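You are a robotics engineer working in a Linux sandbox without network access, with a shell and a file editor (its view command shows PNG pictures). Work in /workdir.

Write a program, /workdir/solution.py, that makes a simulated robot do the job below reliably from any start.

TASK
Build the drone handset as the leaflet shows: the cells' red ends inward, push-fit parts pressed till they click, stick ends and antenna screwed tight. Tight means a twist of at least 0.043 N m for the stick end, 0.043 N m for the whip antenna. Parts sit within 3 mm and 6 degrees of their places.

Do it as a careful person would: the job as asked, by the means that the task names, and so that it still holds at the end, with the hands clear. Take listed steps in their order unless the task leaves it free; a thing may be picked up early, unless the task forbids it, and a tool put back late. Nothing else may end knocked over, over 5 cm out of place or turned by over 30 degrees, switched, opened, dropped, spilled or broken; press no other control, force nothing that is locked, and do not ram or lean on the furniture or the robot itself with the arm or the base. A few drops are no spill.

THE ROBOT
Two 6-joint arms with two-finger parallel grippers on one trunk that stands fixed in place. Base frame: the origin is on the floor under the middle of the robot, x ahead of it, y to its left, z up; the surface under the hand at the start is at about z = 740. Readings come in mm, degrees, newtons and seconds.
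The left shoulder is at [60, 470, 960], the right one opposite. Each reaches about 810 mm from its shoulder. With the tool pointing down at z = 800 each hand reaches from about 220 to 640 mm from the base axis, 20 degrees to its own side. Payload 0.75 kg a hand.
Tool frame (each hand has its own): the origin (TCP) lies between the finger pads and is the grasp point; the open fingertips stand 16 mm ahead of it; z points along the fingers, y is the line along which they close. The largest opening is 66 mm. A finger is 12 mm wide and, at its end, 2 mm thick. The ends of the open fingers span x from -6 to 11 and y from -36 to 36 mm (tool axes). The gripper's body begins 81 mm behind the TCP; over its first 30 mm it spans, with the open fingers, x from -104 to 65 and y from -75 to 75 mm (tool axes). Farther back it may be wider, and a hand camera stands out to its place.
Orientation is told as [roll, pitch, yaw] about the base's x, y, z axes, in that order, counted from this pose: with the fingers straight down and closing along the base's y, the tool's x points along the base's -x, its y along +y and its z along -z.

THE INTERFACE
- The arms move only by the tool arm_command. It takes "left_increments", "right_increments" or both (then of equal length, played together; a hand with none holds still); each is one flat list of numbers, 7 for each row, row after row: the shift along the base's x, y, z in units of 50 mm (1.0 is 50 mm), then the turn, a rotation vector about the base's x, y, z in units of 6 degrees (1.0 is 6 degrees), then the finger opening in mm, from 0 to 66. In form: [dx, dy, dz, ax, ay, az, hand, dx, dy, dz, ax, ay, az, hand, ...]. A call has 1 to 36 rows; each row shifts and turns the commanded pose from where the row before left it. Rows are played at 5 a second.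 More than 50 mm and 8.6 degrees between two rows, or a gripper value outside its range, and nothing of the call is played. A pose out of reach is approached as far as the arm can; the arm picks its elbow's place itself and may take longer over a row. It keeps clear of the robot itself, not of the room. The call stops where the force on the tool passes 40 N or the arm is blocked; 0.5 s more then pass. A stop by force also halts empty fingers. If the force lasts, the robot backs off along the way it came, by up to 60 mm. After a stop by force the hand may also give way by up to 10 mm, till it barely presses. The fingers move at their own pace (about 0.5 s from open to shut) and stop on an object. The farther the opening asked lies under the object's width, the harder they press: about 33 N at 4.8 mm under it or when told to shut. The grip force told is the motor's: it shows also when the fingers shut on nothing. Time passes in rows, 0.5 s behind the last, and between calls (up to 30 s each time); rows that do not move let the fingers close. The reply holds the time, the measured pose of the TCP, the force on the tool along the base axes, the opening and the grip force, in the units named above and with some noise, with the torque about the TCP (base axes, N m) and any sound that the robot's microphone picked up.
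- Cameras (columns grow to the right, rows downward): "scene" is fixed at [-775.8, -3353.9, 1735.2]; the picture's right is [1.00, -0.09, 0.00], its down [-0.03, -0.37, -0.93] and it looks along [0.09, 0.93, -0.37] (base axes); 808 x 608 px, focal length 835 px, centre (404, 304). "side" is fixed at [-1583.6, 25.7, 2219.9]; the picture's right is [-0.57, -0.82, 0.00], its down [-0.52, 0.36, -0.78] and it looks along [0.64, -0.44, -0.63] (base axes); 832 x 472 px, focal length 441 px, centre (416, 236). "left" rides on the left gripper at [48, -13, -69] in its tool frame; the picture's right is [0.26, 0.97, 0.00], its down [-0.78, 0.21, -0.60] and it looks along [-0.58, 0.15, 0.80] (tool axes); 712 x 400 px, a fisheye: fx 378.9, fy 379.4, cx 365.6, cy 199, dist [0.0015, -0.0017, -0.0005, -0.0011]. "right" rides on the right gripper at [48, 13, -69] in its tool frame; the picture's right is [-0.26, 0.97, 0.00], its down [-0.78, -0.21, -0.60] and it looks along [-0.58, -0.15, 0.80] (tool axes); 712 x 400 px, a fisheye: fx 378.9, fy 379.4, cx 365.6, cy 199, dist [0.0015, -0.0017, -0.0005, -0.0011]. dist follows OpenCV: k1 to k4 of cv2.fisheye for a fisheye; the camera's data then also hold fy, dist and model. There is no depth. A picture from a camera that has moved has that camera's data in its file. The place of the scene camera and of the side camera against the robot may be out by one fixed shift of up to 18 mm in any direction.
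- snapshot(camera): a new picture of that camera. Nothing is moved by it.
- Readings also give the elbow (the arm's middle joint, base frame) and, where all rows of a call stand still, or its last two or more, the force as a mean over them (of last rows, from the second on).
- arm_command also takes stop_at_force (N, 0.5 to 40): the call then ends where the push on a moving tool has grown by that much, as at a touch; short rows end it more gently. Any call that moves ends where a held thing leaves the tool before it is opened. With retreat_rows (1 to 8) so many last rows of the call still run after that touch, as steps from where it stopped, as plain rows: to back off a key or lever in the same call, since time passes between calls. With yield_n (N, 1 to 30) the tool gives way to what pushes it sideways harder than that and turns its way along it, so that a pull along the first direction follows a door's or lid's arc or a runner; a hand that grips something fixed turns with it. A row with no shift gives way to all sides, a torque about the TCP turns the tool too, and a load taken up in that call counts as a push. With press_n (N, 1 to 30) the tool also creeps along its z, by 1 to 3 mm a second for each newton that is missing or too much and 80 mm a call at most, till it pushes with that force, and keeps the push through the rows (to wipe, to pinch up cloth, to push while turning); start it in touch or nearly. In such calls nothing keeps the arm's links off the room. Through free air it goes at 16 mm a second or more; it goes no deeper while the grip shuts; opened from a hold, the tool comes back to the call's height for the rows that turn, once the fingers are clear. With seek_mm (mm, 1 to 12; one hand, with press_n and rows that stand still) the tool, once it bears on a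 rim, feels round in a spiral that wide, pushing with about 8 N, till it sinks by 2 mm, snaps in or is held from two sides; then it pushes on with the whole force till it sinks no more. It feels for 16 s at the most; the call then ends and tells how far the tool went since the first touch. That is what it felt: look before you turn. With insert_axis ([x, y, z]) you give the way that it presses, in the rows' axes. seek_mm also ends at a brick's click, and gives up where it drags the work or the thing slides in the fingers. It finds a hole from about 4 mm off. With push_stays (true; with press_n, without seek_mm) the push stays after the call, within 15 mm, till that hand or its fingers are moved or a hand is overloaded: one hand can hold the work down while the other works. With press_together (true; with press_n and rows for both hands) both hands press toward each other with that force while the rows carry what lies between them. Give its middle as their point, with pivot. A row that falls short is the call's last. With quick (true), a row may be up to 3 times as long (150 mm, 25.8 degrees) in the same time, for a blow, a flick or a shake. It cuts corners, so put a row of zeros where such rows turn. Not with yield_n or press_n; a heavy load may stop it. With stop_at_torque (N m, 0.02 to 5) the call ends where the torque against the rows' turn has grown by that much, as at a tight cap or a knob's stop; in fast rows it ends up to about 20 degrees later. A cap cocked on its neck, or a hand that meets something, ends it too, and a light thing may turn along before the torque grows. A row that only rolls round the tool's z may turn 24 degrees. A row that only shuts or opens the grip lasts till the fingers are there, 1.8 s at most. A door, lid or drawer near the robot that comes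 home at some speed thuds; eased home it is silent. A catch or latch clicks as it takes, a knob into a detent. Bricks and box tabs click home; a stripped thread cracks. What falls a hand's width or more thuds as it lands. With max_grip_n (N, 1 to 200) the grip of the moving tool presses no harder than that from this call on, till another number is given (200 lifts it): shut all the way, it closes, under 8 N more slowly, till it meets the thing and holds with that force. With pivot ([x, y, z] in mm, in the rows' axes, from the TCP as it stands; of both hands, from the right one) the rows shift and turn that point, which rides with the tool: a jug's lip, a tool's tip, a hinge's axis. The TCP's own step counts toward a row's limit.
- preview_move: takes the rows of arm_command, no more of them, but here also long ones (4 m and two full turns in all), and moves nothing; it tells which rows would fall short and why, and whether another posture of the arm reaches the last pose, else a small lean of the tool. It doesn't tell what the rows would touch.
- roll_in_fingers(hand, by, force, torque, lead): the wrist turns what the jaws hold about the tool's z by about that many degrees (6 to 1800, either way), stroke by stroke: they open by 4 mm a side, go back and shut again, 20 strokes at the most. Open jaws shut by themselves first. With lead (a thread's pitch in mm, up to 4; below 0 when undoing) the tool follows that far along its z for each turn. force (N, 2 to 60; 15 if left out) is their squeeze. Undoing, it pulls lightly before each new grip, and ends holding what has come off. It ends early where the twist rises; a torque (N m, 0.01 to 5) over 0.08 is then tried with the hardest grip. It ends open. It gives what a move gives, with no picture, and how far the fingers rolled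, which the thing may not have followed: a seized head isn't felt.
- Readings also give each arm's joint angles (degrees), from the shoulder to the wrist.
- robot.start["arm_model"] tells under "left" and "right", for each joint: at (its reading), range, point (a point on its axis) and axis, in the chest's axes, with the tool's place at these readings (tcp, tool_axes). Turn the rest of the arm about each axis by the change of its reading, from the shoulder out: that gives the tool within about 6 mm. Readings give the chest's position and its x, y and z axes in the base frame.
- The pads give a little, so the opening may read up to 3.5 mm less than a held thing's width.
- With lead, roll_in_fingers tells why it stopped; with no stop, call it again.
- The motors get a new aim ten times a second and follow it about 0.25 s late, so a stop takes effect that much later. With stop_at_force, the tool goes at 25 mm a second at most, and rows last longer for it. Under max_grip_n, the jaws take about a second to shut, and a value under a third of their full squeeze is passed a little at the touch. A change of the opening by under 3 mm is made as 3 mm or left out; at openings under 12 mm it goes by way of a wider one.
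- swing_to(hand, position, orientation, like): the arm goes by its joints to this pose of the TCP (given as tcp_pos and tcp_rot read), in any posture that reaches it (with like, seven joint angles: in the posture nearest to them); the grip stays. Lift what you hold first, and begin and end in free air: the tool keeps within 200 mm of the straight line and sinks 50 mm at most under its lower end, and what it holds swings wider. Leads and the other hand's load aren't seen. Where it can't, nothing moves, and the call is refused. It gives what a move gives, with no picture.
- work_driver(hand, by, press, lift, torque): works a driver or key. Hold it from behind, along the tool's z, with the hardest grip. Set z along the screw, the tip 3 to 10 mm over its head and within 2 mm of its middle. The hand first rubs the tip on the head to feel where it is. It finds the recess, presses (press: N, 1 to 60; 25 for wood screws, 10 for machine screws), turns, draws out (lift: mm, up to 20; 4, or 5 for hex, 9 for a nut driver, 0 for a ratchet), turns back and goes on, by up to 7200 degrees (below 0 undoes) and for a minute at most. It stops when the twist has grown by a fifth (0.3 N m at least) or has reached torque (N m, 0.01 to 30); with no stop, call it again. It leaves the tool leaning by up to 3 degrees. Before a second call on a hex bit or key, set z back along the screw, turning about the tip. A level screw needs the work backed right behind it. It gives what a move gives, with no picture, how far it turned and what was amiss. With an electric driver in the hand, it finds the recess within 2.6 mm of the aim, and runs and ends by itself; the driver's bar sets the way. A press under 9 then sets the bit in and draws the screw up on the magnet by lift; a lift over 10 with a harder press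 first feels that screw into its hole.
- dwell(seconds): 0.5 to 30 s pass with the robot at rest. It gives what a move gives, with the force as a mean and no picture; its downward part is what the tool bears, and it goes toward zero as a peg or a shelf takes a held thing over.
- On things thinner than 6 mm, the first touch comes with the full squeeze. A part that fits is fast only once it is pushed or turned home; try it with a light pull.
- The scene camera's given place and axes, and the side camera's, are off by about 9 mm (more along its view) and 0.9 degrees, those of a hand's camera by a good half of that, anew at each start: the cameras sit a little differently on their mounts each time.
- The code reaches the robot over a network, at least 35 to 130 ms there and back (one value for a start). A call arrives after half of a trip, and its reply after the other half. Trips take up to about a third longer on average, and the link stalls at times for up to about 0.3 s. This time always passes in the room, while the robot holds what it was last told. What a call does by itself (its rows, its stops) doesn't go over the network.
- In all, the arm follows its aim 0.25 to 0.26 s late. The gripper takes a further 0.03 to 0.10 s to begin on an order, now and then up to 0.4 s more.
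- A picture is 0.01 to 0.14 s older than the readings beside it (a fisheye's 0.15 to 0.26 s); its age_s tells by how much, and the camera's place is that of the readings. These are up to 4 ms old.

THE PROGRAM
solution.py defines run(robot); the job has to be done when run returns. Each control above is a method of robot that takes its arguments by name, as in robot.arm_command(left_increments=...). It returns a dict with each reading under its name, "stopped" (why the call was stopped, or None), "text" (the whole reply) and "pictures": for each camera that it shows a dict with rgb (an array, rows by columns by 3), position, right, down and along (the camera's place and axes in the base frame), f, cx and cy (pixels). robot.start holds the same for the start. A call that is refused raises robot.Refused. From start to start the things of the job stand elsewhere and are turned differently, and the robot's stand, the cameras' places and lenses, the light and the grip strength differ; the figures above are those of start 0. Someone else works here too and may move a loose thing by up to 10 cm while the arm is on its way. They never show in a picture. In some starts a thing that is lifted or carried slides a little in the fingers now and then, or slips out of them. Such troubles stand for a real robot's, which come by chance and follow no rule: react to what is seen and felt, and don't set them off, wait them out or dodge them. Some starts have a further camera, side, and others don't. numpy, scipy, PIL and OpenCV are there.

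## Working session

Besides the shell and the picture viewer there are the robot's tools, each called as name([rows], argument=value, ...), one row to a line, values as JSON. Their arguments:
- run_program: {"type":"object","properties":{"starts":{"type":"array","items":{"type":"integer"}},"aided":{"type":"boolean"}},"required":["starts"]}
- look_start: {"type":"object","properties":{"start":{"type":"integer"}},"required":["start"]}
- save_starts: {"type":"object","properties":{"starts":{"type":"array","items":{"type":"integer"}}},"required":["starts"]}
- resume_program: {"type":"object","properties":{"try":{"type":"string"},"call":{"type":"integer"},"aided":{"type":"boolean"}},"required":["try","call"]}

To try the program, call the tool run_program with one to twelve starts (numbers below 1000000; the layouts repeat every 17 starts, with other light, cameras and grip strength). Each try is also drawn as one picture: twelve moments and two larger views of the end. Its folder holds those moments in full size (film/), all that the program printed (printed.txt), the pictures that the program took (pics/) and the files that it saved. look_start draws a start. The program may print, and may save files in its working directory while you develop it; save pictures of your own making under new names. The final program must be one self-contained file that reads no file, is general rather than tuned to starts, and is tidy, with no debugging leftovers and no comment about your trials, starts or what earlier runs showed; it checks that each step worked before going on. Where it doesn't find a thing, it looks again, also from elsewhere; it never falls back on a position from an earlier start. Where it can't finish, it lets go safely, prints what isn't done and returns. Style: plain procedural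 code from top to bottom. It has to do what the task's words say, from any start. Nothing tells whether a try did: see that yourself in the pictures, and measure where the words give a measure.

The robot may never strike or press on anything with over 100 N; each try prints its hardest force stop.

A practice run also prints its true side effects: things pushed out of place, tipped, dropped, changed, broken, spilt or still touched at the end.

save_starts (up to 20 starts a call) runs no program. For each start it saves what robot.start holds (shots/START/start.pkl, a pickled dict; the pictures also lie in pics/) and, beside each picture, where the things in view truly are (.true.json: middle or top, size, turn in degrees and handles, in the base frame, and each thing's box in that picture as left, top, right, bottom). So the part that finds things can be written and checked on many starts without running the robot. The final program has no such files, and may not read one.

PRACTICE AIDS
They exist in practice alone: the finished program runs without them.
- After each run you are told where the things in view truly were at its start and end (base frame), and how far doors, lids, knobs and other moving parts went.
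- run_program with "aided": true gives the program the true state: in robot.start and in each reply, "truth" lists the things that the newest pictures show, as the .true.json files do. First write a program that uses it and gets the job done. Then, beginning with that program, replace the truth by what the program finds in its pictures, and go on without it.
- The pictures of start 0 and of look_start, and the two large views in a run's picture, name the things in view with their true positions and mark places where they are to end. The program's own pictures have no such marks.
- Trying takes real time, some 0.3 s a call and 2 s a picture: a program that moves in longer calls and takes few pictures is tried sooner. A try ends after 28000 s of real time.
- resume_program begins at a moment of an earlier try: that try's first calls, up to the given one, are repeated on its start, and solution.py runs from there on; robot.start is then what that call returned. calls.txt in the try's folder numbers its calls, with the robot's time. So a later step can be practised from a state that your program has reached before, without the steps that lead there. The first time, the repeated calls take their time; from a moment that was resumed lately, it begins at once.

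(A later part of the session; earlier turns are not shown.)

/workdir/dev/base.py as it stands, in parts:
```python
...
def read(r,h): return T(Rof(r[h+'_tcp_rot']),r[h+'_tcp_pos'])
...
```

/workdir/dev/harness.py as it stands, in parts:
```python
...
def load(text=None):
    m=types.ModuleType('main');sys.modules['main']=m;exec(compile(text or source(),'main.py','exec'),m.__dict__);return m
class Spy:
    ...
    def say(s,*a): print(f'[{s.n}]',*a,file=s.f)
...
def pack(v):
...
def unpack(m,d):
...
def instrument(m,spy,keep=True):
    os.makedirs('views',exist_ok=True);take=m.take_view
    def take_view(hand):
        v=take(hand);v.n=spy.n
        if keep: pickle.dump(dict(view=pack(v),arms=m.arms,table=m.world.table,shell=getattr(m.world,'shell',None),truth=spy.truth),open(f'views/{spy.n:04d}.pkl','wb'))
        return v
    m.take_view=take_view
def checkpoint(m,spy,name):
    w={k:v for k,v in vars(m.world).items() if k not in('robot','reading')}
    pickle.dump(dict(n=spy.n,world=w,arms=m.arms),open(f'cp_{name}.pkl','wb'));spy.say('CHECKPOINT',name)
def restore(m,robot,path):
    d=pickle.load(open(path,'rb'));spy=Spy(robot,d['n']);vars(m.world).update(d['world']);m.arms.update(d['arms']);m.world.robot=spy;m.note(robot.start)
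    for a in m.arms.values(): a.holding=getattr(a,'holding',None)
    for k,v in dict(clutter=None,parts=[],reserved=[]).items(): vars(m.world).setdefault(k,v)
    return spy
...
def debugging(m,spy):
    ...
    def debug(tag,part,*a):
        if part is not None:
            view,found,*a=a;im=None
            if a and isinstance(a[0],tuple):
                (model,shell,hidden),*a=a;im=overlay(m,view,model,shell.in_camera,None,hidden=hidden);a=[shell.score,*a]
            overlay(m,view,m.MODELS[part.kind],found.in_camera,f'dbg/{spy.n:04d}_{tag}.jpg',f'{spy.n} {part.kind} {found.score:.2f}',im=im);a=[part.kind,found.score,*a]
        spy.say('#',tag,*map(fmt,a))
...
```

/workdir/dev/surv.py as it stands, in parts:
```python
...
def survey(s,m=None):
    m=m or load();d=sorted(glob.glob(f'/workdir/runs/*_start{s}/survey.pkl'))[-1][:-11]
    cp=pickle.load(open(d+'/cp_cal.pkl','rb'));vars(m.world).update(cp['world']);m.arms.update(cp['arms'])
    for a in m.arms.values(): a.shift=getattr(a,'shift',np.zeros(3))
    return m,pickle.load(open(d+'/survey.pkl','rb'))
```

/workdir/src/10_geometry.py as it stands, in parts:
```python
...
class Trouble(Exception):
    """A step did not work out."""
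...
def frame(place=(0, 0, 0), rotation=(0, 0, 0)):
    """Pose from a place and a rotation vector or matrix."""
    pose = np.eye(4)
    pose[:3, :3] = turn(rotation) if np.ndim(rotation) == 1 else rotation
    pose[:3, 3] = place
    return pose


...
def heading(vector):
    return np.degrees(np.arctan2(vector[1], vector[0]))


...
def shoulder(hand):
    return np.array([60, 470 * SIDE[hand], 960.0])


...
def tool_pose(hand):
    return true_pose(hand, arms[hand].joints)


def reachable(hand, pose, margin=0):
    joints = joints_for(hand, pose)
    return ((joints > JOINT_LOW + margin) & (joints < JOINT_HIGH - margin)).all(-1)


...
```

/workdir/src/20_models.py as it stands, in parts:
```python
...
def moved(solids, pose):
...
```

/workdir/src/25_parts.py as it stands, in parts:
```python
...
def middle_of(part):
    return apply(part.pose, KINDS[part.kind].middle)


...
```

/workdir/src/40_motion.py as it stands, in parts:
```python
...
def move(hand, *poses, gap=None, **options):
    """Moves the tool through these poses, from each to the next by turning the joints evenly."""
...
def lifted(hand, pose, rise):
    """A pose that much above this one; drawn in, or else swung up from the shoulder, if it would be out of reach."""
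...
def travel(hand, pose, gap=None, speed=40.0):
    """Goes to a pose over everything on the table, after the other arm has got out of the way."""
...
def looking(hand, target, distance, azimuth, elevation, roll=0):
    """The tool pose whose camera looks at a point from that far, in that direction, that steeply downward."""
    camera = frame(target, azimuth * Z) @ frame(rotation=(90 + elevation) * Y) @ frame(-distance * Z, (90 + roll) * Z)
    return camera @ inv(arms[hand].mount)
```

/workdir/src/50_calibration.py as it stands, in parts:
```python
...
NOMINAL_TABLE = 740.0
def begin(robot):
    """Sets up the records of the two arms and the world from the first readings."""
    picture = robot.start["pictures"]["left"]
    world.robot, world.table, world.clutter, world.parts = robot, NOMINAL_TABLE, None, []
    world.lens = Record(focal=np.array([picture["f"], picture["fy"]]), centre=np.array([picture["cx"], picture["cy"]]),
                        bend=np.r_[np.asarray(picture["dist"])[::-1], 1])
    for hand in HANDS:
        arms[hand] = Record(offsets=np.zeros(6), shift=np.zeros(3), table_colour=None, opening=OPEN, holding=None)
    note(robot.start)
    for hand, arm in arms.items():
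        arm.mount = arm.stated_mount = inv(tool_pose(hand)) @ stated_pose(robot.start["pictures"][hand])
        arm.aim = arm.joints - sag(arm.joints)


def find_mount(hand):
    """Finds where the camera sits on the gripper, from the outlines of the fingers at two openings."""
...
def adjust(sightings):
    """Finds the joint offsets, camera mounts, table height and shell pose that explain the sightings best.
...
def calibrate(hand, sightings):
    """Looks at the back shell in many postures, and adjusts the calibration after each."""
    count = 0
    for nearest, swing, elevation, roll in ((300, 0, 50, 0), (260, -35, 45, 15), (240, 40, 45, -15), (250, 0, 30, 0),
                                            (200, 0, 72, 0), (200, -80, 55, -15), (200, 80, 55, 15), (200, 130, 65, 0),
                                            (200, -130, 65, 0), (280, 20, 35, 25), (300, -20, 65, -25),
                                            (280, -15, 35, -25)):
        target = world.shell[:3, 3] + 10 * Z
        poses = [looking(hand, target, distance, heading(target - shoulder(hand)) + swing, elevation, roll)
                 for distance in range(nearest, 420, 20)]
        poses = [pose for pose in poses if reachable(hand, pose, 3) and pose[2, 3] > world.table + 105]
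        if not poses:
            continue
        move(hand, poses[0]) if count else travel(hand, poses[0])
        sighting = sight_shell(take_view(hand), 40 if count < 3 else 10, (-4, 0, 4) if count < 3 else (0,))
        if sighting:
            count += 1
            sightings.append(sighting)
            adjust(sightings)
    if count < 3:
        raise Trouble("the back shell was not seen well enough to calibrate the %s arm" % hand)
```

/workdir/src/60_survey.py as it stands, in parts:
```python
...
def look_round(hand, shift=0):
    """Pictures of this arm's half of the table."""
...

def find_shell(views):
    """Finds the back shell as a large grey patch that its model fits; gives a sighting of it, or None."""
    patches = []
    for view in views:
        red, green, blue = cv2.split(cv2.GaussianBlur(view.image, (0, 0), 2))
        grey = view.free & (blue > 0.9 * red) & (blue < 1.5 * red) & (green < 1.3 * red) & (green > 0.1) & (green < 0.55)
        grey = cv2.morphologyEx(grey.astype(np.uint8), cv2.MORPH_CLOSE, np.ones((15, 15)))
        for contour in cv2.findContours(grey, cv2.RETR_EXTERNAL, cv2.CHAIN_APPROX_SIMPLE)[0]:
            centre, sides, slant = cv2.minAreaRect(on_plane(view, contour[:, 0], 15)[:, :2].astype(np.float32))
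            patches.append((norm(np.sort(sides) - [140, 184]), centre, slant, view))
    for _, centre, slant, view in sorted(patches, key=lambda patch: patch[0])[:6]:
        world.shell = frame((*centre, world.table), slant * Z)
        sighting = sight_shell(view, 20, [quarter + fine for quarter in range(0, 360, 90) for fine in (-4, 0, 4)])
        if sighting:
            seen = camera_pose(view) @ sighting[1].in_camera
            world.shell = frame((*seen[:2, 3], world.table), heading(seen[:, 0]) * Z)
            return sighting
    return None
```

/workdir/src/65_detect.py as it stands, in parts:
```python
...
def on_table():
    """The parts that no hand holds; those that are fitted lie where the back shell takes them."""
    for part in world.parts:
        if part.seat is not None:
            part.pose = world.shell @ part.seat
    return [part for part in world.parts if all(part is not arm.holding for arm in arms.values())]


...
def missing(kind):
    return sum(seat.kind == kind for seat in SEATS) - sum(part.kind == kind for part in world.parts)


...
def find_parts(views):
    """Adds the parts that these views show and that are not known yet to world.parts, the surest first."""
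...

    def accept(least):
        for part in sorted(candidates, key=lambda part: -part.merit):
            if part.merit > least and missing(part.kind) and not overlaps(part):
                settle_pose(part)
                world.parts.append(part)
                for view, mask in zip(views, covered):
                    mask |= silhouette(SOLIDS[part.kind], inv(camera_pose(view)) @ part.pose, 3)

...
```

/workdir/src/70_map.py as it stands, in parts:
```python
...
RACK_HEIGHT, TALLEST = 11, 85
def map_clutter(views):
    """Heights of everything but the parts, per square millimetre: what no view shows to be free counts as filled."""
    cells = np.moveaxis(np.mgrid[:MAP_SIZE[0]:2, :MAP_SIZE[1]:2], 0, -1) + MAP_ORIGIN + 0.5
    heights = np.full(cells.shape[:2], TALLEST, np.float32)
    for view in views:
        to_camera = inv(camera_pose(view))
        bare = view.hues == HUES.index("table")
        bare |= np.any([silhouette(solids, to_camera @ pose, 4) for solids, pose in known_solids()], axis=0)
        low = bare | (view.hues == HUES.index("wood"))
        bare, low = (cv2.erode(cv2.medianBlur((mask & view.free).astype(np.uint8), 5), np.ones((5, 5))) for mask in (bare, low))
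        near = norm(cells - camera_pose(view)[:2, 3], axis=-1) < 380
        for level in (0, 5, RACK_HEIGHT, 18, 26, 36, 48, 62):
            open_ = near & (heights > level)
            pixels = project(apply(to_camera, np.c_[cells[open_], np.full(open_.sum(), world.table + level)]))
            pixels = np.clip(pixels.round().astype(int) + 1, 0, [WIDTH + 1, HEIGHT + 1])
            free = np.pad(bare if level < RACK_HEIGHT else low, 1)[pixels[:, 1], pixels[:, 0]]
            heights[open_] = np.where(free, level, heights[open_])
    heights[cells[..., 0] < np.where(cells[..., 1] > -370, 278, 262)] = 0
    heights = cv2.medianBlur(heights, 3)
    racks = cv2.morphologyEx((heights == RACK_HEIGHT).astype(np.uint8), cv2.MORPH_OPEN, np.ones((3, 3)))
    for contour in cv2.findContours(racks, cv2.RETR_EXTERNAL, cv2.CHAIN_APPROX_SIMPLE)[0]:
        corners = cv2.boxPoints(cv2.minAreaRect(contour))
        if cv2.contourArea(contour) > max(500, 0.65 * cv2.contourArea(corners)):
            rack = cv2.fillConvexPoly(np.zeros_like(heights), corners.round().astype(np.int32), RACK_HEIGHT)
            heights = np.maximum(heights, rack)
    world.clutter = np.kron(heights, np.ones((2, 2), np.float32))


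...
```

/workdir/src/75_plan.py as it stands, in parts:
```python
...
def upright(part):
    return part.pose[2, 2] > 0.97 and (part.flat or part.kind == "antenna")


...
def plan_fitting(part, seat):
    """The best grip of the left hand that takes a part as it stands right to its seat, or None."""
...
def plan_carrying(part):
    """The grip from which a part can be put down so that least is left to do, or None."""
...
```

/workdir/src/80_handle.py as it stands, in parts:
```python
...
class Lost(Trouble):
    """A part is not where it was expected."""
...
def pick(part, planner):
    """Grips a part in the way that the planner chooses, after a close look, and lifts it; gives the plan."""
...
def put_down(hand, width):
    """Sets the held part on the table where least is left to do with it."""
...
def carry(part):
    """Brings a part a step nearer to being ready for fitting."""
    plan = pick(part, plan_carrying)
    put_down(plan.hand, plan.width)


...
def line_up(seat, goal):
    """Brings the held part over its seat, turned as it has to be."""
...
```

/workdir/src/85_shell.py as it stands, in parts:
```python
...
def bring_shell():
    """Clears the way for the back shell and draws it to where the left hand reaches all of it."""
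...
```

```bash
cd /workdir && cat src/80_handle.py src/85_shell.py solution.py dev/harness.py tr
```

```text
# ---------------------------------------------------------------- taking and putting down

class Lost(Trouble):
    """A part is not where it was expected."""


def neighbours(pose, *without):
    """The solids of the things close to a pose, in its frame."""
    near = [part for part in on_table() if norm(middle_of(part) - pose[:3, 3]) < 70 and all(part is not p for p in without)]
    return [solid for part in near for solid in moved(SOLIDS[part.kind], inv(pose) @ part.pose)]


def look_closely(hand, part):
    """Takes the pose of a part anew from a picture made just before it is gripped."""
    view = take_view(hand)
    camera, spec = camera_pose(view), KINDS[part.kind]
    standing_round = not spec.symmetry and abs(part.pose[2, 2]) > 0.7
    guesses = [turned(part, yaw) for yaw in ((0,) if standing_round else (0, -9, 9))]
    if part.kind == "main board":
        guesses.append(turned(part, 180))
    sure = part.flat or part.kind == "antenna"
    prior = spread((0.7, 0.7, 0.1 if standing_round else 10), (8, 8, 1), frame(-middle_of(part)) @ part.pose) if sure else spread(8, (6, 6, 3), part.pose)
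    fits = [search(view, MODELS[part.kind], [inv(camera) @ guess], 9, prior, 2.5, 2, (8, 4, 2.5)) for guess in guesses]
    found = max(fits, key=lambda found: found.score)
    merit = found.score * hue_match(view, part.kind, found.in_camera)
    debug("close", part, view, found, merit, [round(f.score, 2) for f in fits], untwist(inv(part.pose) @ camera @ found.in_camera))
    if merit < 0.3:
        raise Lost("the %s is not where it was" % part.kind)
    part.pose = camera @ found.in_camera
    if part.flat:
        part.pose = laid_down(part.kind, part.pose, max(np.vstack([np.eye(3), -np.eye(3)]), key=lambda up: part.pose[2, :3] @ up))


def look_in_hand(hand):
    """Finds how the held part sits between the fingers."""
    arm = arms[hand]
    part, view = arm.holding, take_view(hand)
    prior = spread((2, 4, 3), (1.5, 0.6, 1.2), part.in_hand)
    found = fit(view, MODELS[part.kind], inv(arm.mount) @ part.in_hand, prior, (12, 8, 4, 2.5))
    debug("hand", part, view, found, untwist(arm.mount @ found.in_camera @ inv(part.in_hand)))
    if found.score > 0.3:
        part.in_hand = arm.mount @ found.in_camera


def pick(part, planner):
    """Grips a part in the way that the planner chooses, after a close look, and lifts it; gives the plan."""
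    for _ in range(3):
        plan, before = planner(part), part.pose
        if not plan:
            raise Trouble("there is no way to grip the %s" % part.kind)
        hand = plan.hand
        travel(hand, standoff(part.pose @ plan.grip), OPEN)
        look_closely(hand, part)
        change = untwist(inv(before) @ part.pose)
        if norm(change[:3]) < 12 and norm(apply(before, KINDS[part.kind].middle) - middle_of(part)) < 7:
            break
    else:
        raise Lost("the %s was not seen twice in the same place" % part.kind)
    arm = arms[hand]
    goal = above_table((part.pose @ plan.grip)[None], plan.width)[0][0]
    near = standoff(goal, 13)
    move(hand, near, gap=plan.width + 2 * plan.play, speed=15)
    settle(hand, near, (min(1.5, 0.3 * plan.play), 3))
    move(hand, goal, speed=7, pause=1)
    settle(hand, goal, (2.5, 1.2), tries=2)
    reached = tool_pose(hand)
    move(hand, gap=0, pause=3)
    debug("gripped", None, untwist(inv(goal) @ reached), untwist(inv(goal) @ tool_pose(hand)), arm.gap, plan.width)
    if not plan.least - 5 < arm.gap < plan.width + 5:
        raise Lost("the fingers did not close on the %s" % part.kind)
    part.in_hand = inv(tool_pose(hand)) @ part.pose
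    part.in_hand[1, 3] = inv(plan.grip)[1, 3]
    arm.holding = part
    if not move(hand, lifted(hand, tool_pose(hand), 30), speed=12):
        raise Trouble("the %s could not be lifted" % part.kind)
    look_in_hand(hand)
    return plan


def press(hand, force, rows, axis=-Z):
    """Pushes on with this force for so many rows; tells whether a click was heard."""
    reply = send(hand, [[0] * 6 + [arms[hand].opening]] * rows, press_n=force, insert_axis=[float(v) for v in axis])
    slacken(hand)
    return "click" in reply["text"]


def let_go(hand, play):
    """Opens the fingers a little and draws them off the part."""
    arm = arms[hand]
    part, arm.holding = arm.holding, None
    part.pose = tool_pose(hand) @ part.in_hand
    move(hand, gap=arm.gap + 2 * play + 1.5, pause=2)
    away = standoff(tool_pose(hand), 32)
    move(hand, away if reachable(hand, away) else lifted(hand, tool_pose(hand), 32), speed=12, pause=0)


def put_down(hand, width):
    """Sets the held part on the table where least is left to do with it."""
    part = arms[hand].holding
    part.pose = tool_pose(hand) @ part.in_hand
    heights = table_map(part)
    place = plan_place(part, hand, inv(part.in_hand), width, room(heights), free_spots(part, heights))
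    if not place:
        raise Trouble("there is no room for the %s" % part.kind)
    goal = place[0] @ inv(part.in_hand)
    travel(hand, shifted(goal, 14 * Z))
    move(hand, shifted(goal, 4 * Z), speed=8, pause=0)
    press(hand, 1.5, 4)
    debug("placed", None, untwist(inv(place[0]) @ tool_pose(hand) @ part.in_hand))
    let_go(hand, 6)
    part.pose = laid_down(part.kind, part.pose, place[0][2, :3].round())
    part.flat = True
    part.places.append(middle_of(part))


def carry(part):
    """Brings a part a step nearer to being ready for fitting."""
    plan = pick(part, plan_carrying)
    put_down(plan.hand, plan.width)


# ---------------------------------------------------------------- fitting

def handset_solids():
    fitted = [part for part in world.parts if part.seat is not None]
    return SOLIDS["back shell"] + [solid for part in fitted for solid in moved(SOLIDS[part.kind], part.seat)]


def look_at_work(reaches=(10, 6, 4, 2.5)):
    """Takes the poses of the handset and of the part in the left hand from one picture."""
    arm, view = arms["left"], take_view("left")
    part, camera, solids = arm.holding, camera_pose(view), handset_solids()
    held = inv(arm.mount) @ part.in_hand
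    hidden = ~view.free | silhouette(SOLIDS[part.kind], held, 3)
    model = make_model(solids, 2)
    shell = search(view, model, [inv(camera) @ world.shell], 5, spread((0.7, 0.7, 1.5), (3, 3, 1.5)), 3, 2, reaches, hidden=hidden)
    own = fit(view, MODELS[part.kind], held, spread((1, 2, 1), (0.8, 0.3, 0.6), part.in_hand), (7, 4, 2.5),
              others=moved(solids, inv(held) @ shell.in_camera))
    debug("work", part, view, own, (model, shell, hidden), untwist(inv(world.shell) @ camera @ shell.in_camera), untwist(inv(held) @ own.in_camera))
    if shell.score < 0.3:
        raise Trouble("the handset was not recognised")
    world.shell = camera @ shell.in_camera
    if own.score > 0.3:
        part.in_hand = arm.mount @ own.in_camera


def misfit(goal):
    """The pose of the held part, as rotation vector and shift, against its goal in the back shell."""
    return untwist(inv(world.shell @ goal) @ tool_pose("left") @ arms["left"].holding.in_hand)


def line_up(seat, goal):
    """Brings the held part over its seat, turned as it has to be."""
    part = arms["left"].holding
    hover = goal @ frame((seat.rim + 7) * Z)
    travel("left", world.shell @ hover @ frame(10 * Z) @ inv(part.in_hand))
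    move("left", world.shell @ hover @ inv(part.in_hand), speed=8)
    size = norm(MODELS[part.kind].points[:, :2], axis=1).max() if KINDS[part.kind].symmetry else 1
    for attempt in range(5):
        if attempt < 2 or norm(misfit(hover)[3:5]) > 6:
            look_at_work()
        error = misfit(hover)
        debug("hover", None, error)
        if abs(error[2]) < max(0.3, np.degrees(0.25 / size)) and norm(error[:2]) < 2:
            break
        move("left", world.shell @ hover @ inv(part.in_hand), speed=8)


def enter(seat, goal):
    """Lowers the held part onto its seat, and slides it about there under a light push till it sinks in."""
    arm = arms["left"]
    part = arm.holding
    ring = [radius * np.r_[point, 0] for radius, count in ((0.8, 6), (1.6, 9)) for point in circle(np.arange(count) * 720 / count + 20 * radius)]
    offsets = [np.zeros(3)] * 3 + [offset for offset in ring for _ in range(2)]
    sliding, touches, looked = [], 0, False
    for step in range(25 + len(offsets)):
        error = misfit(goal)
        gap, aside = error[5] - seat.rim, norm(error[3:5])
        debug("enter", None, error, round(gap, 1), arm.force[2], touches)
        if gap < -min(2.5, 0.6 * seat.rim):
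            return True
        if touches >= len(offsets):
            break
        if (gap < 3 and not looked) or (touches % 8 == 4):
            looked = True
            look_at_work((7, 4, 2.5))
            error = misfit(goal)
        toward = (world.shell @ goal)[:3, :3] @ ((offsets[touches] - error[3:]) * [1, 1, 0])
        load = arm.force[2] - (np.median(sliding) if sliding else 3)
        height = tool_pose("left")[2, 3]
        if touches or (gap < 1.5 and load > 1.8):
            touches += 1
            moved_on = nudge("left", toward, part.in_hand[:3, 3], np.clip((3 - load) / 3, -1, 1))
        else:
            down = 2 if gap > 3.5 else 1.2 if aside < 0.5 or gap < 0.5 or step > 14 else 0.3
            moved_on = nudge("left", toward - down * Z, part.in_hand[:3, 3], None)
            if gap > 1.5 and height - tool_pose("left")[2, 3] > 0.6:
                sliding.append(arm.force[2])
        if not moved_on:
            break
    return False


def insert(seat, plan):
    """Puts the held part into its seat and drives it home."""
    part = arms["left"].holding
    line_up(seat, plan.goal)
    if not enter(seat, plan.goal):
        raise Trouble("the %s did not go in" % part.kind)
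    clicked = press("left", seat.push or 4, 8)
    debug("pressed", None, clicked, misfit(plan.goal))
    look_at_work((7, 4, 2.5))
    debug("pressed", None, misfit(plan.goal))
    if not seat.push:
        reply = note(world.robot.roll_in_fingers(hand="left", by=1800, force=15, torque=0.06, lead=1))
    let_go("left", plan.release)
    part.seat = plan.goal


# ---------------------------------------------------------------- bringing the back shell within reach

def shell_way(shift):
    """Poses of the back shell along a straight shift over the table."""
    return [shifted(world.shell, share * shift) for share in np.linspace(0, 1, int(norm(shift) / 15) + 2)]


def in_the_way(shift):
    """The parts that the back shell, or the fingers that draw it, would meet on this shift."""
    if norm(shift) < 1:
        return []
    frames = inv(np.array(shell_way(shift)))
    return [part for part in world.parts
            if (np.abs(apply(part.pose, some_points(part.kind)) @ np.swapaxes(frames[:, :2, :3], 1, 2) + frames[:, None, :2, 3])
                < [102, 77]).all(2).any()]


def plan_shell():
    """The shift of the back shell that brings all seats under the left hand and leaves least to clear away."""
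    outline_points = np.array([(x, y, 0) for x in range(-95, 96, 10) for y in range(-72, 73, 12)], float)
    choices = []
    for shift in np.array(list(itertools.product(range(-150, 31, 10), range(-20, 301, 10), [0]))):
        place = world.shell[:3, 3] + shift
        distance = norm((place - shoulder("left"))[:2])
        if 380 < distance < 490 and place[0] > 365:
            cost = max(0, distance - 445) + 0.3 * max(0, 250 - place[1]) + 0.1 * norm(shift) + 20 * (norm(shift) > 0)
            cost += sum(130 if part.kind == "front shell" else 60 for part in in_the_way(shift))
            cost += 1000 * (headroom(world.clutter, np.array(shell_way(shift)[1:]), outline_points).min() < -6)
            choices.append((cost, shift))
    return min(choices, key=lambda choice: choice[0])[1]


def locate_shell():
    """Looks at the handset from above and takes its pose anew."""
    target = world.shell[:3, 3] + 10 * Z
    poses = [looking("left", target, distance, heading(target - shoulder("left")), 62) for distance in range(230, 400, 20)]
    travel("left", next((pose for pose in poses if reachable("left", pose, 3)), poses[-1]), OPEN)
    view = take_view("left")
    model, camera = make_model(handset_solids(), 2.5), camera_pose(view)
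    found = search(view, model, [inv(camera) @ world.shell @ frame(rotation=yaw * Z) for yaw in (0, -5, 5)], 20,
                   spread((1, 1, 5), (15, 15, 2)), 3, 4, (10, 6, 4, 2.5))
    debug("shell", None, found.score, untwist(inv(world.shell) @ camera @ found.in_camera))
    if found.score < 0.4:
        raise Trouble("the handset is not where it was")
    seen = camera @ found.in_camera
    world.shell = frame((*seen[:2, 3], world.table), heading(seen[:, 0]) * Z)


def draw_shell(shift):
    """Takes the back shell by its wall and slides it over the table."""
    maps = room(height_map())
    grips = [frame((x, y, 24), yaw * Z) @ frame(rotation=TOOL_DOWN) @ frame(rotation=tilt * Y) @ frame(-4 * X)
             for x, y, yaws in ((-90.45, 0, (90, -90)), (90.45, 0, (90, -90)), (0, -68.65, (0, 180)))
             for yaw in yaws for tilt in (0, -15, -30)]
    costs = [reach_cost("left", np.array([standoff(world.shell @ grip), world.shell @ grip, shifted(world.shell @ grip, shift)])).sum()
             + 0.5 * angle(grip[:3, 2], -Z) - 10 * unit(shift) @ unit(world.shell[:3, :3] @ grip[:3, 3])
             + 100 * (headroom(maps[1], (world.shell @ grip)[None], finger_points(18))[0] < 0) for grip in grips]
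    grip = grips[np.argmin(costs)]
    travel("left", standoff(world.shell @ grip), 18)
    move("left", standoff(world.shell @ grip, 14), speed=15)
    settle("left", standoff(world.shell @ grip, 14), (1.5, 3))
    move("left", world.shell @ grip, speed=8)
    move("left", gap=0, pause=3)
    held = inv(tool_pose("left")) @ world.shell
    move("left", *[pose @ inv(held) for pose in shell_way(shift)[1:]], speed=17)
    world.shell = tool_pose("left") @ held
    move("left", gap=18, pause=2)
    move("left", lifted("left", tool_pose("left"), 35), speed=15, pause=0)


def bring_shell():
    """Clears the way for the back shell and draws it to where the left hand reaches all of it."""
    shift = plan_shell()
    if norm(shift) > 0:
        world.reserved = shell_way(shift)
        for part in in_the_way(shift):
            carry(part)
        world.reserved = []
        draw_shell(shift)
    locate_shell()
import sys;sys.path.insert(0,'/workdir/dev')
from harness import *
def run(robot):
    m=load();spy=restore(m,robot,'/workdir/runs/023_start7/cp_cal.pkl');instrument(m,spy);debugging(m,spy)
    globals().update({k:v for k,v in vars(m).items() if not k.startswith('__')})
    V=[unpack(m,d) for d in pickle.load(open('/workdir/runs/023_start7/survey.pkl','rb'))[:27]]
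    world.parts=pickle.load(open('/tmp/parts7.pkl','rb'))
    for p in world.parts: p.seat=None;p.places=[]
    map_clutter(V)
    bring_shell();checkpoint(m,spy,'shell')
    for k,seat in enumerate(SEATS[:4]):
        for attempt in range(3):
            loose=[p for p in world.parts if p.kind==seat.kind and p.seat is None]
            ready=[p for p in loose if plan_fitting(p,seat)]
            if ready: break
            carry(loose[0])
        plan=pick(ready[0],lambda p:plan_fitting(p,seat));checkpoint(m,spy,f'held{k}')
        insert(seat,plan);checkpoint(m,spy,f'done{k}')
import os;os.environ["OMP_NUM_THREADS"]="1";os.environ["OPENBLAS_NUM_THREADS"]="1"
import sys,glob,pickle,time,types,traceback,re
import numpy as np,cv2
cv2.setNumThreads(1)
np.set_printoptions(precision=2,suppress=True,linewidth=200)
def source(): return ''.join(open(f).read() for f in sorted(glob.glob('/workdir/src/*.py')))
def load(text=None):
    m=types.ModuleType('main');sys.modules['main']=m;exec(compile(text or source(),'main.py','exec'),m.__dict__);return m
class Spy:
    def __init__(s,robot,n=0):
        s.robot=robot;s.start=robot.start;s.Refused=robot.Refused;s.n=n;s.f=open('trace.txt','w',buffering=1);s.truth={};s.t0=time.time();s.note(robot.start);s.last=robot.start
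    def note(s,r):
        if r.get('truth'): s.truth=r['truth']
    def say(s,*a): print(f'[{s.n}]',*a,file=s.f)
    def __getattr__(s,name):
        def call(**kw):
            r=getattr(s.robot,name)(**kw);s.n+=1;s.note(r)
            if name=='snapshot': s.rgb=r['pictures'][kw['camera']]['rgb'];return r
            s.last=r;h=kw.get('hand') or ('right' if 'right_increments' in kw else 'left')
            extra=[l for l in r['text'].split('\n') if not re.match(r'(time|left_|right_|chest|left joints|right joints)',l)]
            rows=len(kw.get(h+'_increments',[]))//7
            s.say(' ',name[:4],h[0],rows,{k:v for k,v in kw.items() if 'incr' not in k and k!='hand'} or '',r[h+'_tcp_pos'],r[h+'_tcp_rot'],'F',r.get(h+'_mean force',r[h+'_ft_force']),'g',r[h+'_finger_gap'],r[h+'_grip_force'],'t',r['time'],r['stopped'] or '',' / '.join(extra))
            return r
        return call
def overlay(m,view,model,pose,name,label='',crop=True,im=None,**scene):
    e=m.outline(view,model,pose,**scene);s=2
    if im is None: im=cv2.resize((255*np.clip(view.image[...,::-1],0,1)**.8).astype(np.uint8),None,fx=s,fy=s,interpolation=cv2.INTER_CUBIC)
    if len(e.points):
        u=(m.project(m.apply(pose,e.points))+.5)*s-.5
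        for p,n in zip(u,e.across):
            t=np.array([n[1],-n[0]])*.7;cv2.line(im,tuple(((p-t)*16).astype(int)),tuple(((p+t)*16).astype(int)),(255,0,255),1,cv2.LINE_AA,4)
    if name is None: return im
    im=im[::-1,::-1].copy();cv2.putText(im,label,(5,20),0,.7,(0,255,255),2);cv2.imwrite(name,im,[1,88])
def pack(v):
    d=dict(vars(v));d.pop('hues',None);d['image']=(np.clip(v.image,0,1.59)*160).round().astype(np.uint8);return d
def unpack(m,d):
    v=m.Record(**d);v.image=d['image'].astype(np.float32)/160;v.hues=m.hues(cv2.GaussianBlur(v.image,(0,0),.8));return v
def instrument(m,spy,keep=True):
    os.makedirs('views',exist_ok=True);take=m.take_view
    def take_view(hand):
        v=take(hand);v.n=spy.n
        if keep: pickle.dump(dict(view=pack(v),arms=m.arms,table=m.world.table,shell=getattr(m.world,'shell',None),truth=spy.truth),open(f'views/{spy.n:04d}.pkl','wb'))
        return v
    m.take_view=take_view
def checkpoint(m,spy,name):
    w={k:v for k,v in vars(m.world).items() if k not in('robot','reading')}
    pickle.dump(dict(n=spy.n,world=w,arms=m.arms),open(f'cp_{name}.pkl','wb'));spy.say('CHECKPOINT',name)
def restore(m,robot,path):
    d=pickle.load(open(path,'rb'));spy=Spy(robot,d['n']);vars(m.world).update(d['world']);m.arms.update(d['arms']);m.world.robot=spy;m.note(robot.start)
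    for a in m.arms.values(): a.holding=getattr(a,'holding',None)
    for k,v in dict(clutter=None,parts=[],reserved=[]).items(): vars(m.world).setdefault(k,v)
    return spy
def extra(m,spy,path):
    m.m=m;m.spy=spy;m.overlay=overlay;exec(compile(open(path).read(),path,'exec'),m.__dict__)
def plot(grid,name,w=370,h=240):
    rows=[]
    for row in grid:
        ims=[]
        for x,Ys in row:
            im=np.full((h,w,3),255,np.uint8);Ys=np.array(Ys,float).reshape(len(x),-1);lo,hi=Ys.min(),Ys.max()+1e-9;x=np.array(x,float)
            for y,c in zip(Ys.T,((0,0,220),(0,160,0),(220,0,0),(0,0,0))):
                p=np.c_[40+(x-x.min())/np.ptp(x)*(w-50),h-15-(y-lo)/(hi-lo)*(h-25)].astype(np.int32);cv2.polylines(im,[p],False,c,1,cv2.LINE_AA)
                for q in p: cv2.circle(im,tuple(q),2,c,-1)
            for t,p in ((f'{hi:.2f}',(0,12)),(f'{lo:.2f}',(0,h-15)),(f'{x.min():.2f}',(40,h-2)),(f'{x.max():.2f}',(w-45,h-2))): cv2.putText(im,t,p,0,.4,(0,0,0))
            ims.append(im)
        rows.append(np.hstack(ims))
    cv2.imwrite(name,np.vstack(rows))
def debugging(m,spy):
    os.makedirs('dbg',exist_ok=True)
    def fmt(a): return np.round(a,1) if isinstance(a,np.ndarray) else round(a,2) if isinstance(a,float) else a
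    def debug(tag,part,*a):
        if part is not None:
            view,found,*a=a;im=None
            if a and isinstance(a[0],tuple):
                (model,shell,hidden),*a=a;im=overlay(m,view,model,shell.in_camera,None,hidden=hidden);a=[shell.score,*a]
            overlay(m,view,m.MODELS[part.kind],found.in_camera,f'dbg/{spy.n:04d}_{tag}.jpg',f'{spy.n} {part.kind} {found.score:.2f}',im=im);a=[part.kind,found.score,*a]
        spy.say('#',tag,*map(fmt,a))
    m.debug=debug
#!/bin/bash
# usage: tr RUN [from] [to]
f=$(ls -d /workdir/runs/$1* | head -1)/trace.txt
awk -v a=${2:-0} -v b=${3:-99999} '{n=$1; gsub(/[\[\]]/,"",n); if (n+0>=a && n+0<=b) print}' $f | sed -e 's/ arm_//' -e 's/stops so far: [0-9]*, the hardest at [0-9]* N//' -e 's/, /,/g' -e 's/  */ /g' | cut -c1-${W:-230}
```

```bash
cd /workdir && W=170 ./tr 025; ls runs/025_start7/dbg
```

```text
[103] r 15 [290.1,-447.0,970.6] [1.3,0.8,1.1] F [5.8,1.4,1.2] g 66.0 0.0 t 172.1 
[104] l 11 [345.8,246.9,805.8] [-1.6,-3.7,-44.0] F [-5.98,4.06,1.67] g 66.0 0.0 t 174.9 
[105] # close gimbal 0.73 0.73 [np.float64(0.73),np.float64(0.73),np.float64(0.73)] [ 0.7 0.5 -0.2 1.4 0.2 -0.4]
[106] l 5 [344.2,250.1,777.6] [-1.5,-3.2,-44.7] F [0.81,-2.01,3.19] g 60.0 0.1 t 177.0 
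[107] l 2 [345.3,250.7,777.5] [-1.6,-2.5,-44.5] F [-6.8,4.2,2.4] g 60.0 0.1 t 178.0 
[108] l 2 [348.3,248.9,778.2] [-1.6,-2.5,-44.5] F [-6.7,3.6,2.4] g 60.0 0.1 t 178.9 
[109] l 4 [348.8,249.2,766.8] [-1.3,-3.5,-44.4] F [2.8,-1.0,2.2] g 60.0 0.0 t 180.3 
[110] l 3 [349.2,249.5,766.5] [-1.2,-3.6,-44.0] F [3.05,-1.88,6.21] g 45.0 29.8 t 181.7 
[110] # gripped [ 0. 0. 0.2 -0.9 0.6 -1.1] [-0.1 -0.1 -0.2 -1. 1. -0.8] 45.0 45.8
[111] l 6 [350.6,247.5,799.0] [-1.4,-4.0,-44.0] F [-0.27,0.23,-5.86] g 45.0 30.0 t 183.4 
[112] # hand gimbal 0.56 [ 0.2 0.6 -0.2 0.9 0.1 0.2]
[113] l 5 [337.3,303.3,782.1] [-1.4,-4.3,-29.1] F [1.48,-0.9,2.81] g 45.0 30.2 t 185.3 
[114] l 2 [335.8,304.5,771.3] [-1.3,-4.0,-28.6] F [2.4,-0.6,3.5] g 45.0 30.1 t 186.2 
[115] l 4 {'press_n': 1.5,'insert_axis': [-0.0,-0.0,-1.0]} [335.3,304.5,768.8] [-1.3,-3.9,-28.6] F [1.54,-1.11,3.22] g 45.0 30.1 t 187.6 
[115] # placed [ 0.1 -0. 0.1 -1.2 -0.1 2.1]
[116] l 2 [335.7,305.1,768.5] [-1.1,-4.1,-28.3] F [1.72,-0.22,2.92] g 58.8 0.0 t 188.7 
[117] l 4 [334.9,303.7,800.6] [-1.4,-3.9,-28.4] F [-0.9,0.6,-5.1] g 58.8 0.0 t 190.2 
[118] l 8 [460.1,154.3,807.5] [-4.5,-1.0,-0.3] F [-8.09,6.55,1.21] g 17.7 0.1 t 192.4 
[119] l 4 [462.5,153.8,778.3] [-4.2,-1.2,0.3] F [-7.22,5.95,2.36] g 17.7 0.0 t 193.8 
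[120] l 4 [462.6,153.9,764.5] [-4.0,-1.1,0.3] F [-5.57,4.82,2.86] g 17.7 0.1 t 195.2 
[121] l 3 [462.6,154.4,764.1] [-3.9,-1.1,0.3] F [-7.21,5.98,3.3] g 2.4 29.8 t 196.5 
[122] l 10 [435.2,240.3,764.7] [-3.8,-1.9,0.7] F [8.15,-6.16,-5.27] g 2.4 30.6 t 199.1 
[123] l 2 [435.2,241.7,764.6] [-3.6,-1.9,0.7] F [6.9,-4.52,-4.58] g 18.6 0.0 t 200.2 
[124] l 3 [433.5,242.1,797.1] [-3.6,-1.5,0.4] F [-1.1,0.5,-5.7] g 18.6 0.0 t 201.3 
[125] l 9 [377.0,189.2,863.3] [-4.3,3.7,-55.3] F [0.51,-0.12,-4.61] g 65.7 0.0 t 203.8 
[126] # shell 0.53 [ 0. 0.6 0.2 0.4 -0.6 -0.9]
[126] CHECKPOINT shell
[127] l 10 [395.4,432.4,802.1] [1.3,-3.4,-53.6] F [7.39,-1.17,-4.14] g 65.7 0.0 t 207.4 
[128] # close main board 0.63 0.63 [np.float64(0.63),np.float64(0.63),np.float64(0.63),np.float64(0.31)] [ 0.1 0. 0.1 -0.9 -0.4 1.2]
[129] l 5 [395.9,433.7,769.8] [1.4,-3.4,-53.9] F [-0.07,-0.98,3.12] g 57.6 0.0 t 209.7 
[130] l 3 [395.7,434.1,758.3] [1.3,-3.2,-53.7] F [-6.6,0.7,4.3] g 57.6 0.0 t 210.8 
[131] l 3 [396.3,434.3,758.2] [1.4,-3.3,-53.7] F [-5.41,-0.38,4.58] g 42.6 29.9 t 212.2 
[131] # gripped [ 0.1 0.2 0.4 0.6 -1. -0.8] [ 0.1 0.1 0.4 0.4 -0.5 -0.7] 42.6 43.9
[132] l 6 [397.5,433.4,791.3] [1.7,-3.9,-53.8] F [-0.92,-0.15,-5.66] g 42.6 30.0 t 214.0 
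[133] # hand main board 0.65 [-0.1 -0.2 0.1 1.3 -0.2 -0.9]
[133] CHECKPOINT held0
[134] l 14 [437.0,148.6,788.4] [-3.8,-0.6,-0.8] F [-2.71,2.57,2.19] g 42.6 29.7 t 217.6 
[135] l 4 [436.9,148.1,778.7] [-3.8,-0.4,-0.3] F [-7.37,6.13,2.59] g 42.6 29.9 t 218.9 
[136] # work main board 0.61 0.56 [ 0. 0. -0. -0.5 -0.2 -0.4] [ 0.1 0. -0. 0. -0.1 0.1]
[136] # hover [-0.1 0.4 -0.2 -0.5 -0.1 0.2]
[136] # enter [-0.1 0.4 -0.2 -0.5 -0.1 14.8] 7.2 2.2 0
[137] l 2 [438.8,146.6,775.6] [-4.0,-0.7,0.2] F [-5.7,4.6,3.4] g 42.6 29.8 t 220.3 
[137] # enter [ 0.2 0.3 0.4 0.7 1.3 11.7] 4.1 3.4 0
[138] l 2 [439.2,146.2,773.6] [-4.0,-0.6,0.3] F [-7.7,7.0,0.6] g 42.6 29.8 t 221.2 
[138] # enter [0.1 0.3 0.5 1.2 1.7 9.7] 2.1 0.6 0
[139] # work main board 0.62 0.54 [ 0.1 0. 0. -0.1 -0.1 0.1] [-0. -0.1 -0. 0. -0. 0.1]
[140] l 2 [438.9,146.4,774.3] [-3.8,-0.3,0.3] F [-5.7,6.2,-0.5] g 42.6 29.7 t 222.5 
[140] # enter [-0.3 0.4 0.5 1. 1.4 10.5] 2.9 -0.5 0
[141] l 2 [438.2,146.3,775.7] [-3.6,-0.1,0.3] F [-4.0,5.3,-2.0] g 42.6 29.9 t 223.4 
[141] # enter [-0.5 0.6 0.5 0.9 0.7 11.9] 4.3 -2.0 0
[142] l 2 [438.6,146.1,775.0] [-3.7,-0.3,0.3] F [7.9,-6.8,-3.9] g 42.6 30.2 t 224.4 
[142] # enter [-0.3 0.5 0.5 1.2 1.2 11.2] 3.6 -3.9 0
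[143] l 2 [437.7,147.3,773.3] [-3.7,-0.2,0.4] F [7.2,-7.8,-3.7] g 42.6 30.2 t 225.4 
[143] # enter [-0.4 0.5 0.6 0. 0.2 9.5] 1.9 -3.7 0
[144] l 2 [437.0,148.0,771.5] [-3.7,-0.3,0.4] F [7.4,-7.5,-3.9] g 42.6 30.0 t 226.3 
[144] # enter [-0.3 0.5 0.5 -0.7 -0.5 7.7] 0.1 -3.9 0
[145] l 2 [436.8,147.6,769.4] [-4.0,-0.7,0.4] F [9.3,-6.7,-2.9] g 42.6 30.2 t 227.3 
[145] # enter [ 0.1 0.1 0.5 -0.1 -0.7 5.5] -2.1 -2.9 0
[146] l 2 [437.0,148.0,768.3] [-4.1,-0.8,0.3] F [3.8,-4.3,-1.7] g 42.6 30.7 t 228.2 
[146] # enter [ 0.2 0. 0.4 -0.4 -0.5 4.4] -3.2 -1.7 0
[147] l 8 {'press_n': 8,'insert_axis': [-0.0,-0.0,-1.0]} [437.8,147.8,764.0] [-4.3,-1.2,0.2] F [-0.7,0.17,8.04] g 42.6 30.1 t 230.4 
[147] # pressed False [ 0.5 -0.2 0.2 -0. 0.3 -0. ]
[148] # work main board 0.58 0.55 [ 0. -0. 0.1 0.1 0.3 -0.4] [-0.4 0. -0.1 0. -0.1 0. ]
[148] # pressed [ 0.1 -0.2 0.1 0.5 0.3 0.3]
[149] l 2 [437.8,147.0,762.0] [-4.5,-1.1,0.3] F [-4.46,2.53,9.65] g 55.8 0.8 t 231.9 
[150] l 4 [433.4,149.4,779.4] [-3.9,0.0,0.2] F [0.5,-1.6,-5.3] g 55.8 0.0 t 233.3 
[150] CHECKPOINT done0
[151] l 12 [290.9,445.9,969.3] [-3.1,-3.0,-1.1] F [3.6,-1.7,1.7] g 55.8 0.1 t 237.1 
[152] r 13 [429.2,-279.3,803.5] [-1.2,-14.5,-55.0] F [-5.99,-4.15,2.15] g 66.0 0.1 t 240.3 
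[153] # close display 0.78 0.78 [np.float64(0.78),np.float64(0.78),np.float64(0.78)] [-0.6 0.3 -0. 0.5 0.6 1.2]
[154] r 5 [433.1,-284.5,773.7] [-1.0,-14.8,-54.8] F [0.82,0.98,3.03] g 51.9 0.1 t 242.3 
[155] r 2 [434.4,-285.9,774.0] [-1.5,-14.8,-55.0] F [-6.2,-4.6,2.6] g 51.9 0.1 t 243.3 
[156] r 4 [436.6,-288.3,762.6] [-1.0,-14.3,-55.2] F [1.1,1.3,3.5] g 51.9 0.0 t 244.6 
[157] r 3 [436.6,-289.1,762.2] [-1.0,-14.4,-55.5] F [-0.73,-0.21,3.95] g 36.9 29.9 t 246.0 
[157] # gripped [-0.2 0.2 0. 0. 0.4 -0.6] [-0.1 0.1 0.3 -0.5 -0.1 -0.1] 36.9 38.0
[158] r 6 [434.9,-288.9,791.9] [-1.4,-14.1,-55.1] F [0.22,0.91,-5.42] g 36.9 29.9 t 247.7 
[159] # hand display 0.54 [-0.1 -1.5 0. -1.5 -0.1 -0. ]
[160] r 18 [427.4,-0.6,774.5] [0.8,-11.9,50.1] F [-5.81,-7.17,2.46] g 36.9 29.9 t 252.1 
[161] r 2 [430.4,3.9,768.0] [1.0,-12.5,50.0] F [-9.3,-12.2,3.5] g 36.9 29.9 t 253.1 
[162] r 4 {'press_n': 1.5,'insert_axis': [-0.0,-0.0,-1.0]} [430.6,4.3,762.8] [1.0,-12.5,50.0] F [-7.38,-9.35,2.7] g 36.9 29.9 t 254.4 
[162] # placed [-0. 0. -0.1 -1.3 -0.5 0.2]
[163] r 2 [430.6,4.3,762.7] [1.0,-12.5,50.0] F [1.99,2.56,-0.2] g 51.0 0.1 t 256.4 
[164] r 4 [424.7,-3.3,784.8] [1.0,-12.0,50.0] F [9.4,12.6,-4.1] g 51.0 0.0 t 257.8 
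[165] r 16 [292.0,-449.8,969.6] [1.0,1.0,0.8] F [6.6,1.0,1.9] g 51.0 0.1 t 261.7 
[166] l 19 [422.6,3.2,803.7] [-2.7,4.2,48.4] F [-11.26,13.97,0.77] g 65.7 0.2 t 266.1 
[167] # close display 0.04 0.0 [np.float64(0.04),np.float64(0.04),np.float64(0.04)] [ -0.2 0. -1.4 -4.9 -10.7 -0.1]
0105_close.jpg
0112_hand.jpg
0128_close.jpg
0133_hand.jpg
0136_work.jpg
0139_work.jpg
0148_work.jpg
0153_close.jpg
0159_hand.jpg
0167_close.jpg
```

View /workdir/runs/025_start7/dbg/0167_close.jpg

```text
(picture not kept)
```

View /workdir/runs/025_start7/dbg/0139_work.jpg

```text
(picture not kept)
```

```bash
cd /workdir && python3 - <<'E'
import re
def sub(f,a,b,n=1):
    s=open(f).read();assert a in s,(f,a);open(f,'w').write(s.replace(a,b,n))
sub('src/50_calibration.py','world.robot, world.table, world.clutter, world.parts = robot, NOMINAL_TABLE, None, []',
 'world.robot, world.table, world.clutter, world.parts, world.reserved = robot, NOMINAL_TABLE, None, [], []')
sub('src/50_calibration.py','''    if count < 3:
        raise Trouble''','''    if count < 2:
        raise Trouble''')
sub('src/65_detect.py','''        accept(least)
    return candidates
''','''        accept(least)
''')
sub('src/70_map.py','''    heights = np.full(cells.shape[:2], TALLEST, np.float32)
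''','''    heights = np.full(cells.shape[:2], TALLEST, np.float32) if world.clutter is None else world.clutter[::2, ::2].copy()
''')
sub('src/60_survey.py','''def find_shell(views):''','''def look_about(place):
    """Pictures of the table round a place, from three sides."""
    hand, target, views = "left" if place[1] > -40 else "right", np.r_[place[:2], world.table], []
    for swing, elevation in ((40, 60), (0, 70), (-40, 60)):
        poses = [looking(hand, target, distance, heading(target - shoulder(hand)) + swing, elevation - less)
                 for less in range(0, 30, 6) for distance in (250, 300)]
        for pose in [pose for pose in poses if reachable(hand, pose, 2)][:1]:
            travel(hand, pose, OPEN)
            views.append(take_view(hand))
    return views


def find_shell(views):''')
sub('src/80_handle.py','''class Lost(Trouble):
    """A part is not where it was expected."""


def neighbours(pose, *without):
    """The solids of the things close to a pose, in its frame."""
    near = [part for part in on_table() if norm(middle_of(part) - pose[:3, 3]) < 70 and all(part is not p for p in without)]
    return [solid for part in near for solid in moved(SOLIDS[part.kind], inv(pose) @ part.pose)]


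''','')
s=open('src/80_handle.py').read()
s=s.replace('raise Lost(','raise Trouble(').replace('[round(f.score, 2) for f in fits], ','')
open('src/80_handle.py','w').write(s)
E
cat > src/90_main.py <<'E'


# ---------------------------------------------------------------- the job

def take_stock(views):
    find_parts(views)
    map_clutter(views)


def search_table():
    """Looks over the whole table again, from other places than before."""
    world.rounds += 1
    shift = (0, 25, -25, 12, -12)[world.rounds % 5]
    take_stock(look_round("right", shift) + look_round("left", shift))


def free_hands():
    """Sets down whatever the hands still hold, and lifts them."""
    for hand, arm in arms.items():
        if arm.holding and arm.gap > 2:
            move(hand, lifted(hand, tool_pose(hand), 30), speed=12)
            put_down(hand, arm.gap)
        if arm.holding:
            arm.holding.pose, arm.holding = tool_pose(hand) @ arm.holding.in_hand, None


def recover(part):
    """Forgets where a part was taken to be, and looks for it."""
    free_hands()
    world.parts = [other for other in world.parts if other is not part]
    wanted = missing(part.kind)
    take_stock(look_about(middle_of(part)))
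    if missing(part.kind) == wanted:
        search_table()


def attempt(step, part, *more):
    """Does a step with a part; tells whether it worked, and finds the part anew if not."""
    try:
        step(part, *more)
        return True
    except Trouble as trouble:
        print("Trying again:", trouble)
        debug("TROUBLE", None, trouble)
        recover(part)
        return False


def loose(kind=None):
    return [part for part in world.parts if part.seat is None and kind in (None, part.kind)]


def unstack():
    """Moves the parts that lie on other things to the bare table, and looks at what was under them."""
    for _ in range(8):
        resting = [part for part in loose() if not part.flat and not upright(part) and plan_carrying(part)]
        if not resting:
            return
        part = max(resting, key=lambda part: middle_of(part)[2])
        place = middle_of(part)
        if attempt(carry, part) and any(map(missing, KINDS)):
            take_stock(look_about(place))


def fill(seat):
    """Gets a part of the right kind ready and fits it into this seat."""
    for _ in range(12):
        plans = [(plan_fitting(part, seat), part) for part in loose(seat.kind)]
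        ready = [(plan.cost, part) for plan, part in plans if plan]
        if ready:
            if attempt(fit_part, min(ready, key=lambda entry: entry[0])[1], seat):
                return
            continue
        plans = [(plan_carrying(part), part) for part in loose(seat.kind)]
        movable = [(plan.cost, part) for plan, part in plans if plan]
        if movable:
            attempt(carry, min(movable, key=lambda entry: entry[0])[1])
        else:
            search_table()
    raise Trouble("the %s could not be fitted" % seat.kind)


def get_ready():
    """Calibrates the arms and finds everything on the table."""
    for hand in HANDS:
        find_mount(hand)
    for shift in (0, 25, -25):
        views = look_round("right", shift) + look_round("left", shift)
        sighting = find_shell(views)
        if sighting:
            break
    else:
        raise Trouble("the back shell was not found")
    sightings = [sighting]
    adjust(sightings)
    for hand in HANDS:
        calibrate(hand, sightings)
    debug("views", None, views)
    take_stock(views)


def build():
    unstack()
    bring_shell()
    for seat in SEATS:
        if not seat.done:
            fill(seat)
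E
python3 - <<'E'
def sub(f,a,b,n=1):
    s=open(f).read();assert a in s,(f,a);open(f,'w').write(s.replace(a,b,n))
import os;os.chdir('/workdir')
sub('src/50_calibration.py','''robot, NOMINAL_TABLE, None, [], []
''','''robot, NOMINAL_TABLE, None, [], []
    world.rounds = 0
''')
sub('src/80_handle.py','''def insert(seat, plan):
    """Puts the held part into its seat and drives it home."""
    part = arms["left"].holding
    line_up(seat, plan.goal)''','''def fit_part(part, seat):
    """Takes a part, puts it into its seat and drives it home."""
    plan = pick(part, lambda part: plan_fitting(part, seat))
    debug("checkpoint", None, "held", plan)
    insert(seat, plan)


def insert(seat, plan):
    part = arms["left"].holding
    line_up(seat, plan.goal)''')
sub('src/85_shell.py','''            carry(part)
''','''            attempt(carry, part)
''')
sub('src/90_main.py','''

def build():
    unstack()
    bring_shell()
    for seat in SEATS:
        if not seat.done:
            fill(seat)
''','')
sub('dev/harness.py','''        spy.say('#',tag,*map(fmt,a))''','''        if tag=='views': pickle.dump([pack(v) for v in a[0]],open('survey.pkl','wb'));checkpoint(m,spy,'cal');return
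        if tag=='checkpoint': m.world.plan=a[1];checkpoint(m,spy,f'{a[0]}{sum(p.seat is not None for p in m.world.parts)}');return
        spy.say('#',tag,*map(fmt,a))''')
sub('dev/harness.py','dict(clutter=None,parts=[],reserved=[])','dict(clutter=None,parts=[],reserved=[],rounds=0)')
E
cat >> dev/harness.py <<'E'
def truth_line(m,spy):
    return ' | '.join(f"{t.get('name')} {t.get('middle',t.get('top'))}" for t in (spy.truth or []))
def drive(robot,resume=None,upto=19,hook=None):
    """resume: 'NNN_startS/name' of a checkpoint"""
    m=load();t0=time.time()
    if resume:
        run,name=resume.split('/');spy=restore(m,robot,f'/workdir/runs/{run}/cp_{name}.pkl')
    else: spy=Spy(robot);name='';m.begin(spy)
    instrument(m,spy);debugging(m,spy)
    if hook: hook(m,spy)
    try:
        if not name: m.get_ready()
        if name=='cal': m.take_stock([unpack(m,d) for d in pickle.load(open(f'/workdir/runs/{run}/survey.pkl','rb'))[:27]])
        if name in('','cal'):
            spy.say('# parts',[(p.kind,round(float(p.merit),2),p.flat) for p in m.world.parts if p.merit<.5 or not p.flat],'missing',[k for k in m.KINDS if m.missing(k)]);checkpoint(m,spy,'stock')
        if name in('','cal','stock'): m.unstack();m.bring_shell();checkpoint(m,spy,'shell')
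        first=sum(p.seat is not None for p in m.world.parts)
        for k in range(first,upto):
            spy.say('# SEAT',k,m.SEATS[k].kind,'real',round(time.time()-t0))
            if name.startswith('held') and k==first: m.insert(m.SEATS[k],m.world.plan)
            else: m.fill(m.SEATS[k])
            checkpoint(m,spy,f'done{k}')
        if hasattr(m,'finish') and upto==19: m.finish()
    except Exception as e:
        spy.say('# END',repr(e));spy.say(traceback.format_exc()[-900:]);print('END',repr(e))
    print('calls',spy.n,'sim',spy.last['time'],'real',round(time.time()-t0),'fitted',sum(p.seat is not None for p in m.world.parts))
E
cat > go <<'E'
#!/bin/bash
# usage: go [resume] [upto]
r=None; [ -n "$1" ] && [ "$1" != "-" ] && r="'$1'"
cat > /workdir/solution.py <<F
import sys;sys.path.insert(0,'/workdir/dev')
from harness import *
def run(robot): drive(robot,$r,${2:-19})
F
[ "$r" != None ] && grep -h "CHECKPOINT ${1#*/}\$" /workdir/runs/${1%/*}/trace.txt | tail -1
cd /workdir && python3 -c "
import sys;sys.path.insert(0,'dev')
from harness import *
load()" && python3 -m pyflakes --version >/dev/null 2>&1
true
E
chmod +x go; ./go 025_start7/done0 7
```

```text
[150] CHECKPOINT done0
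```

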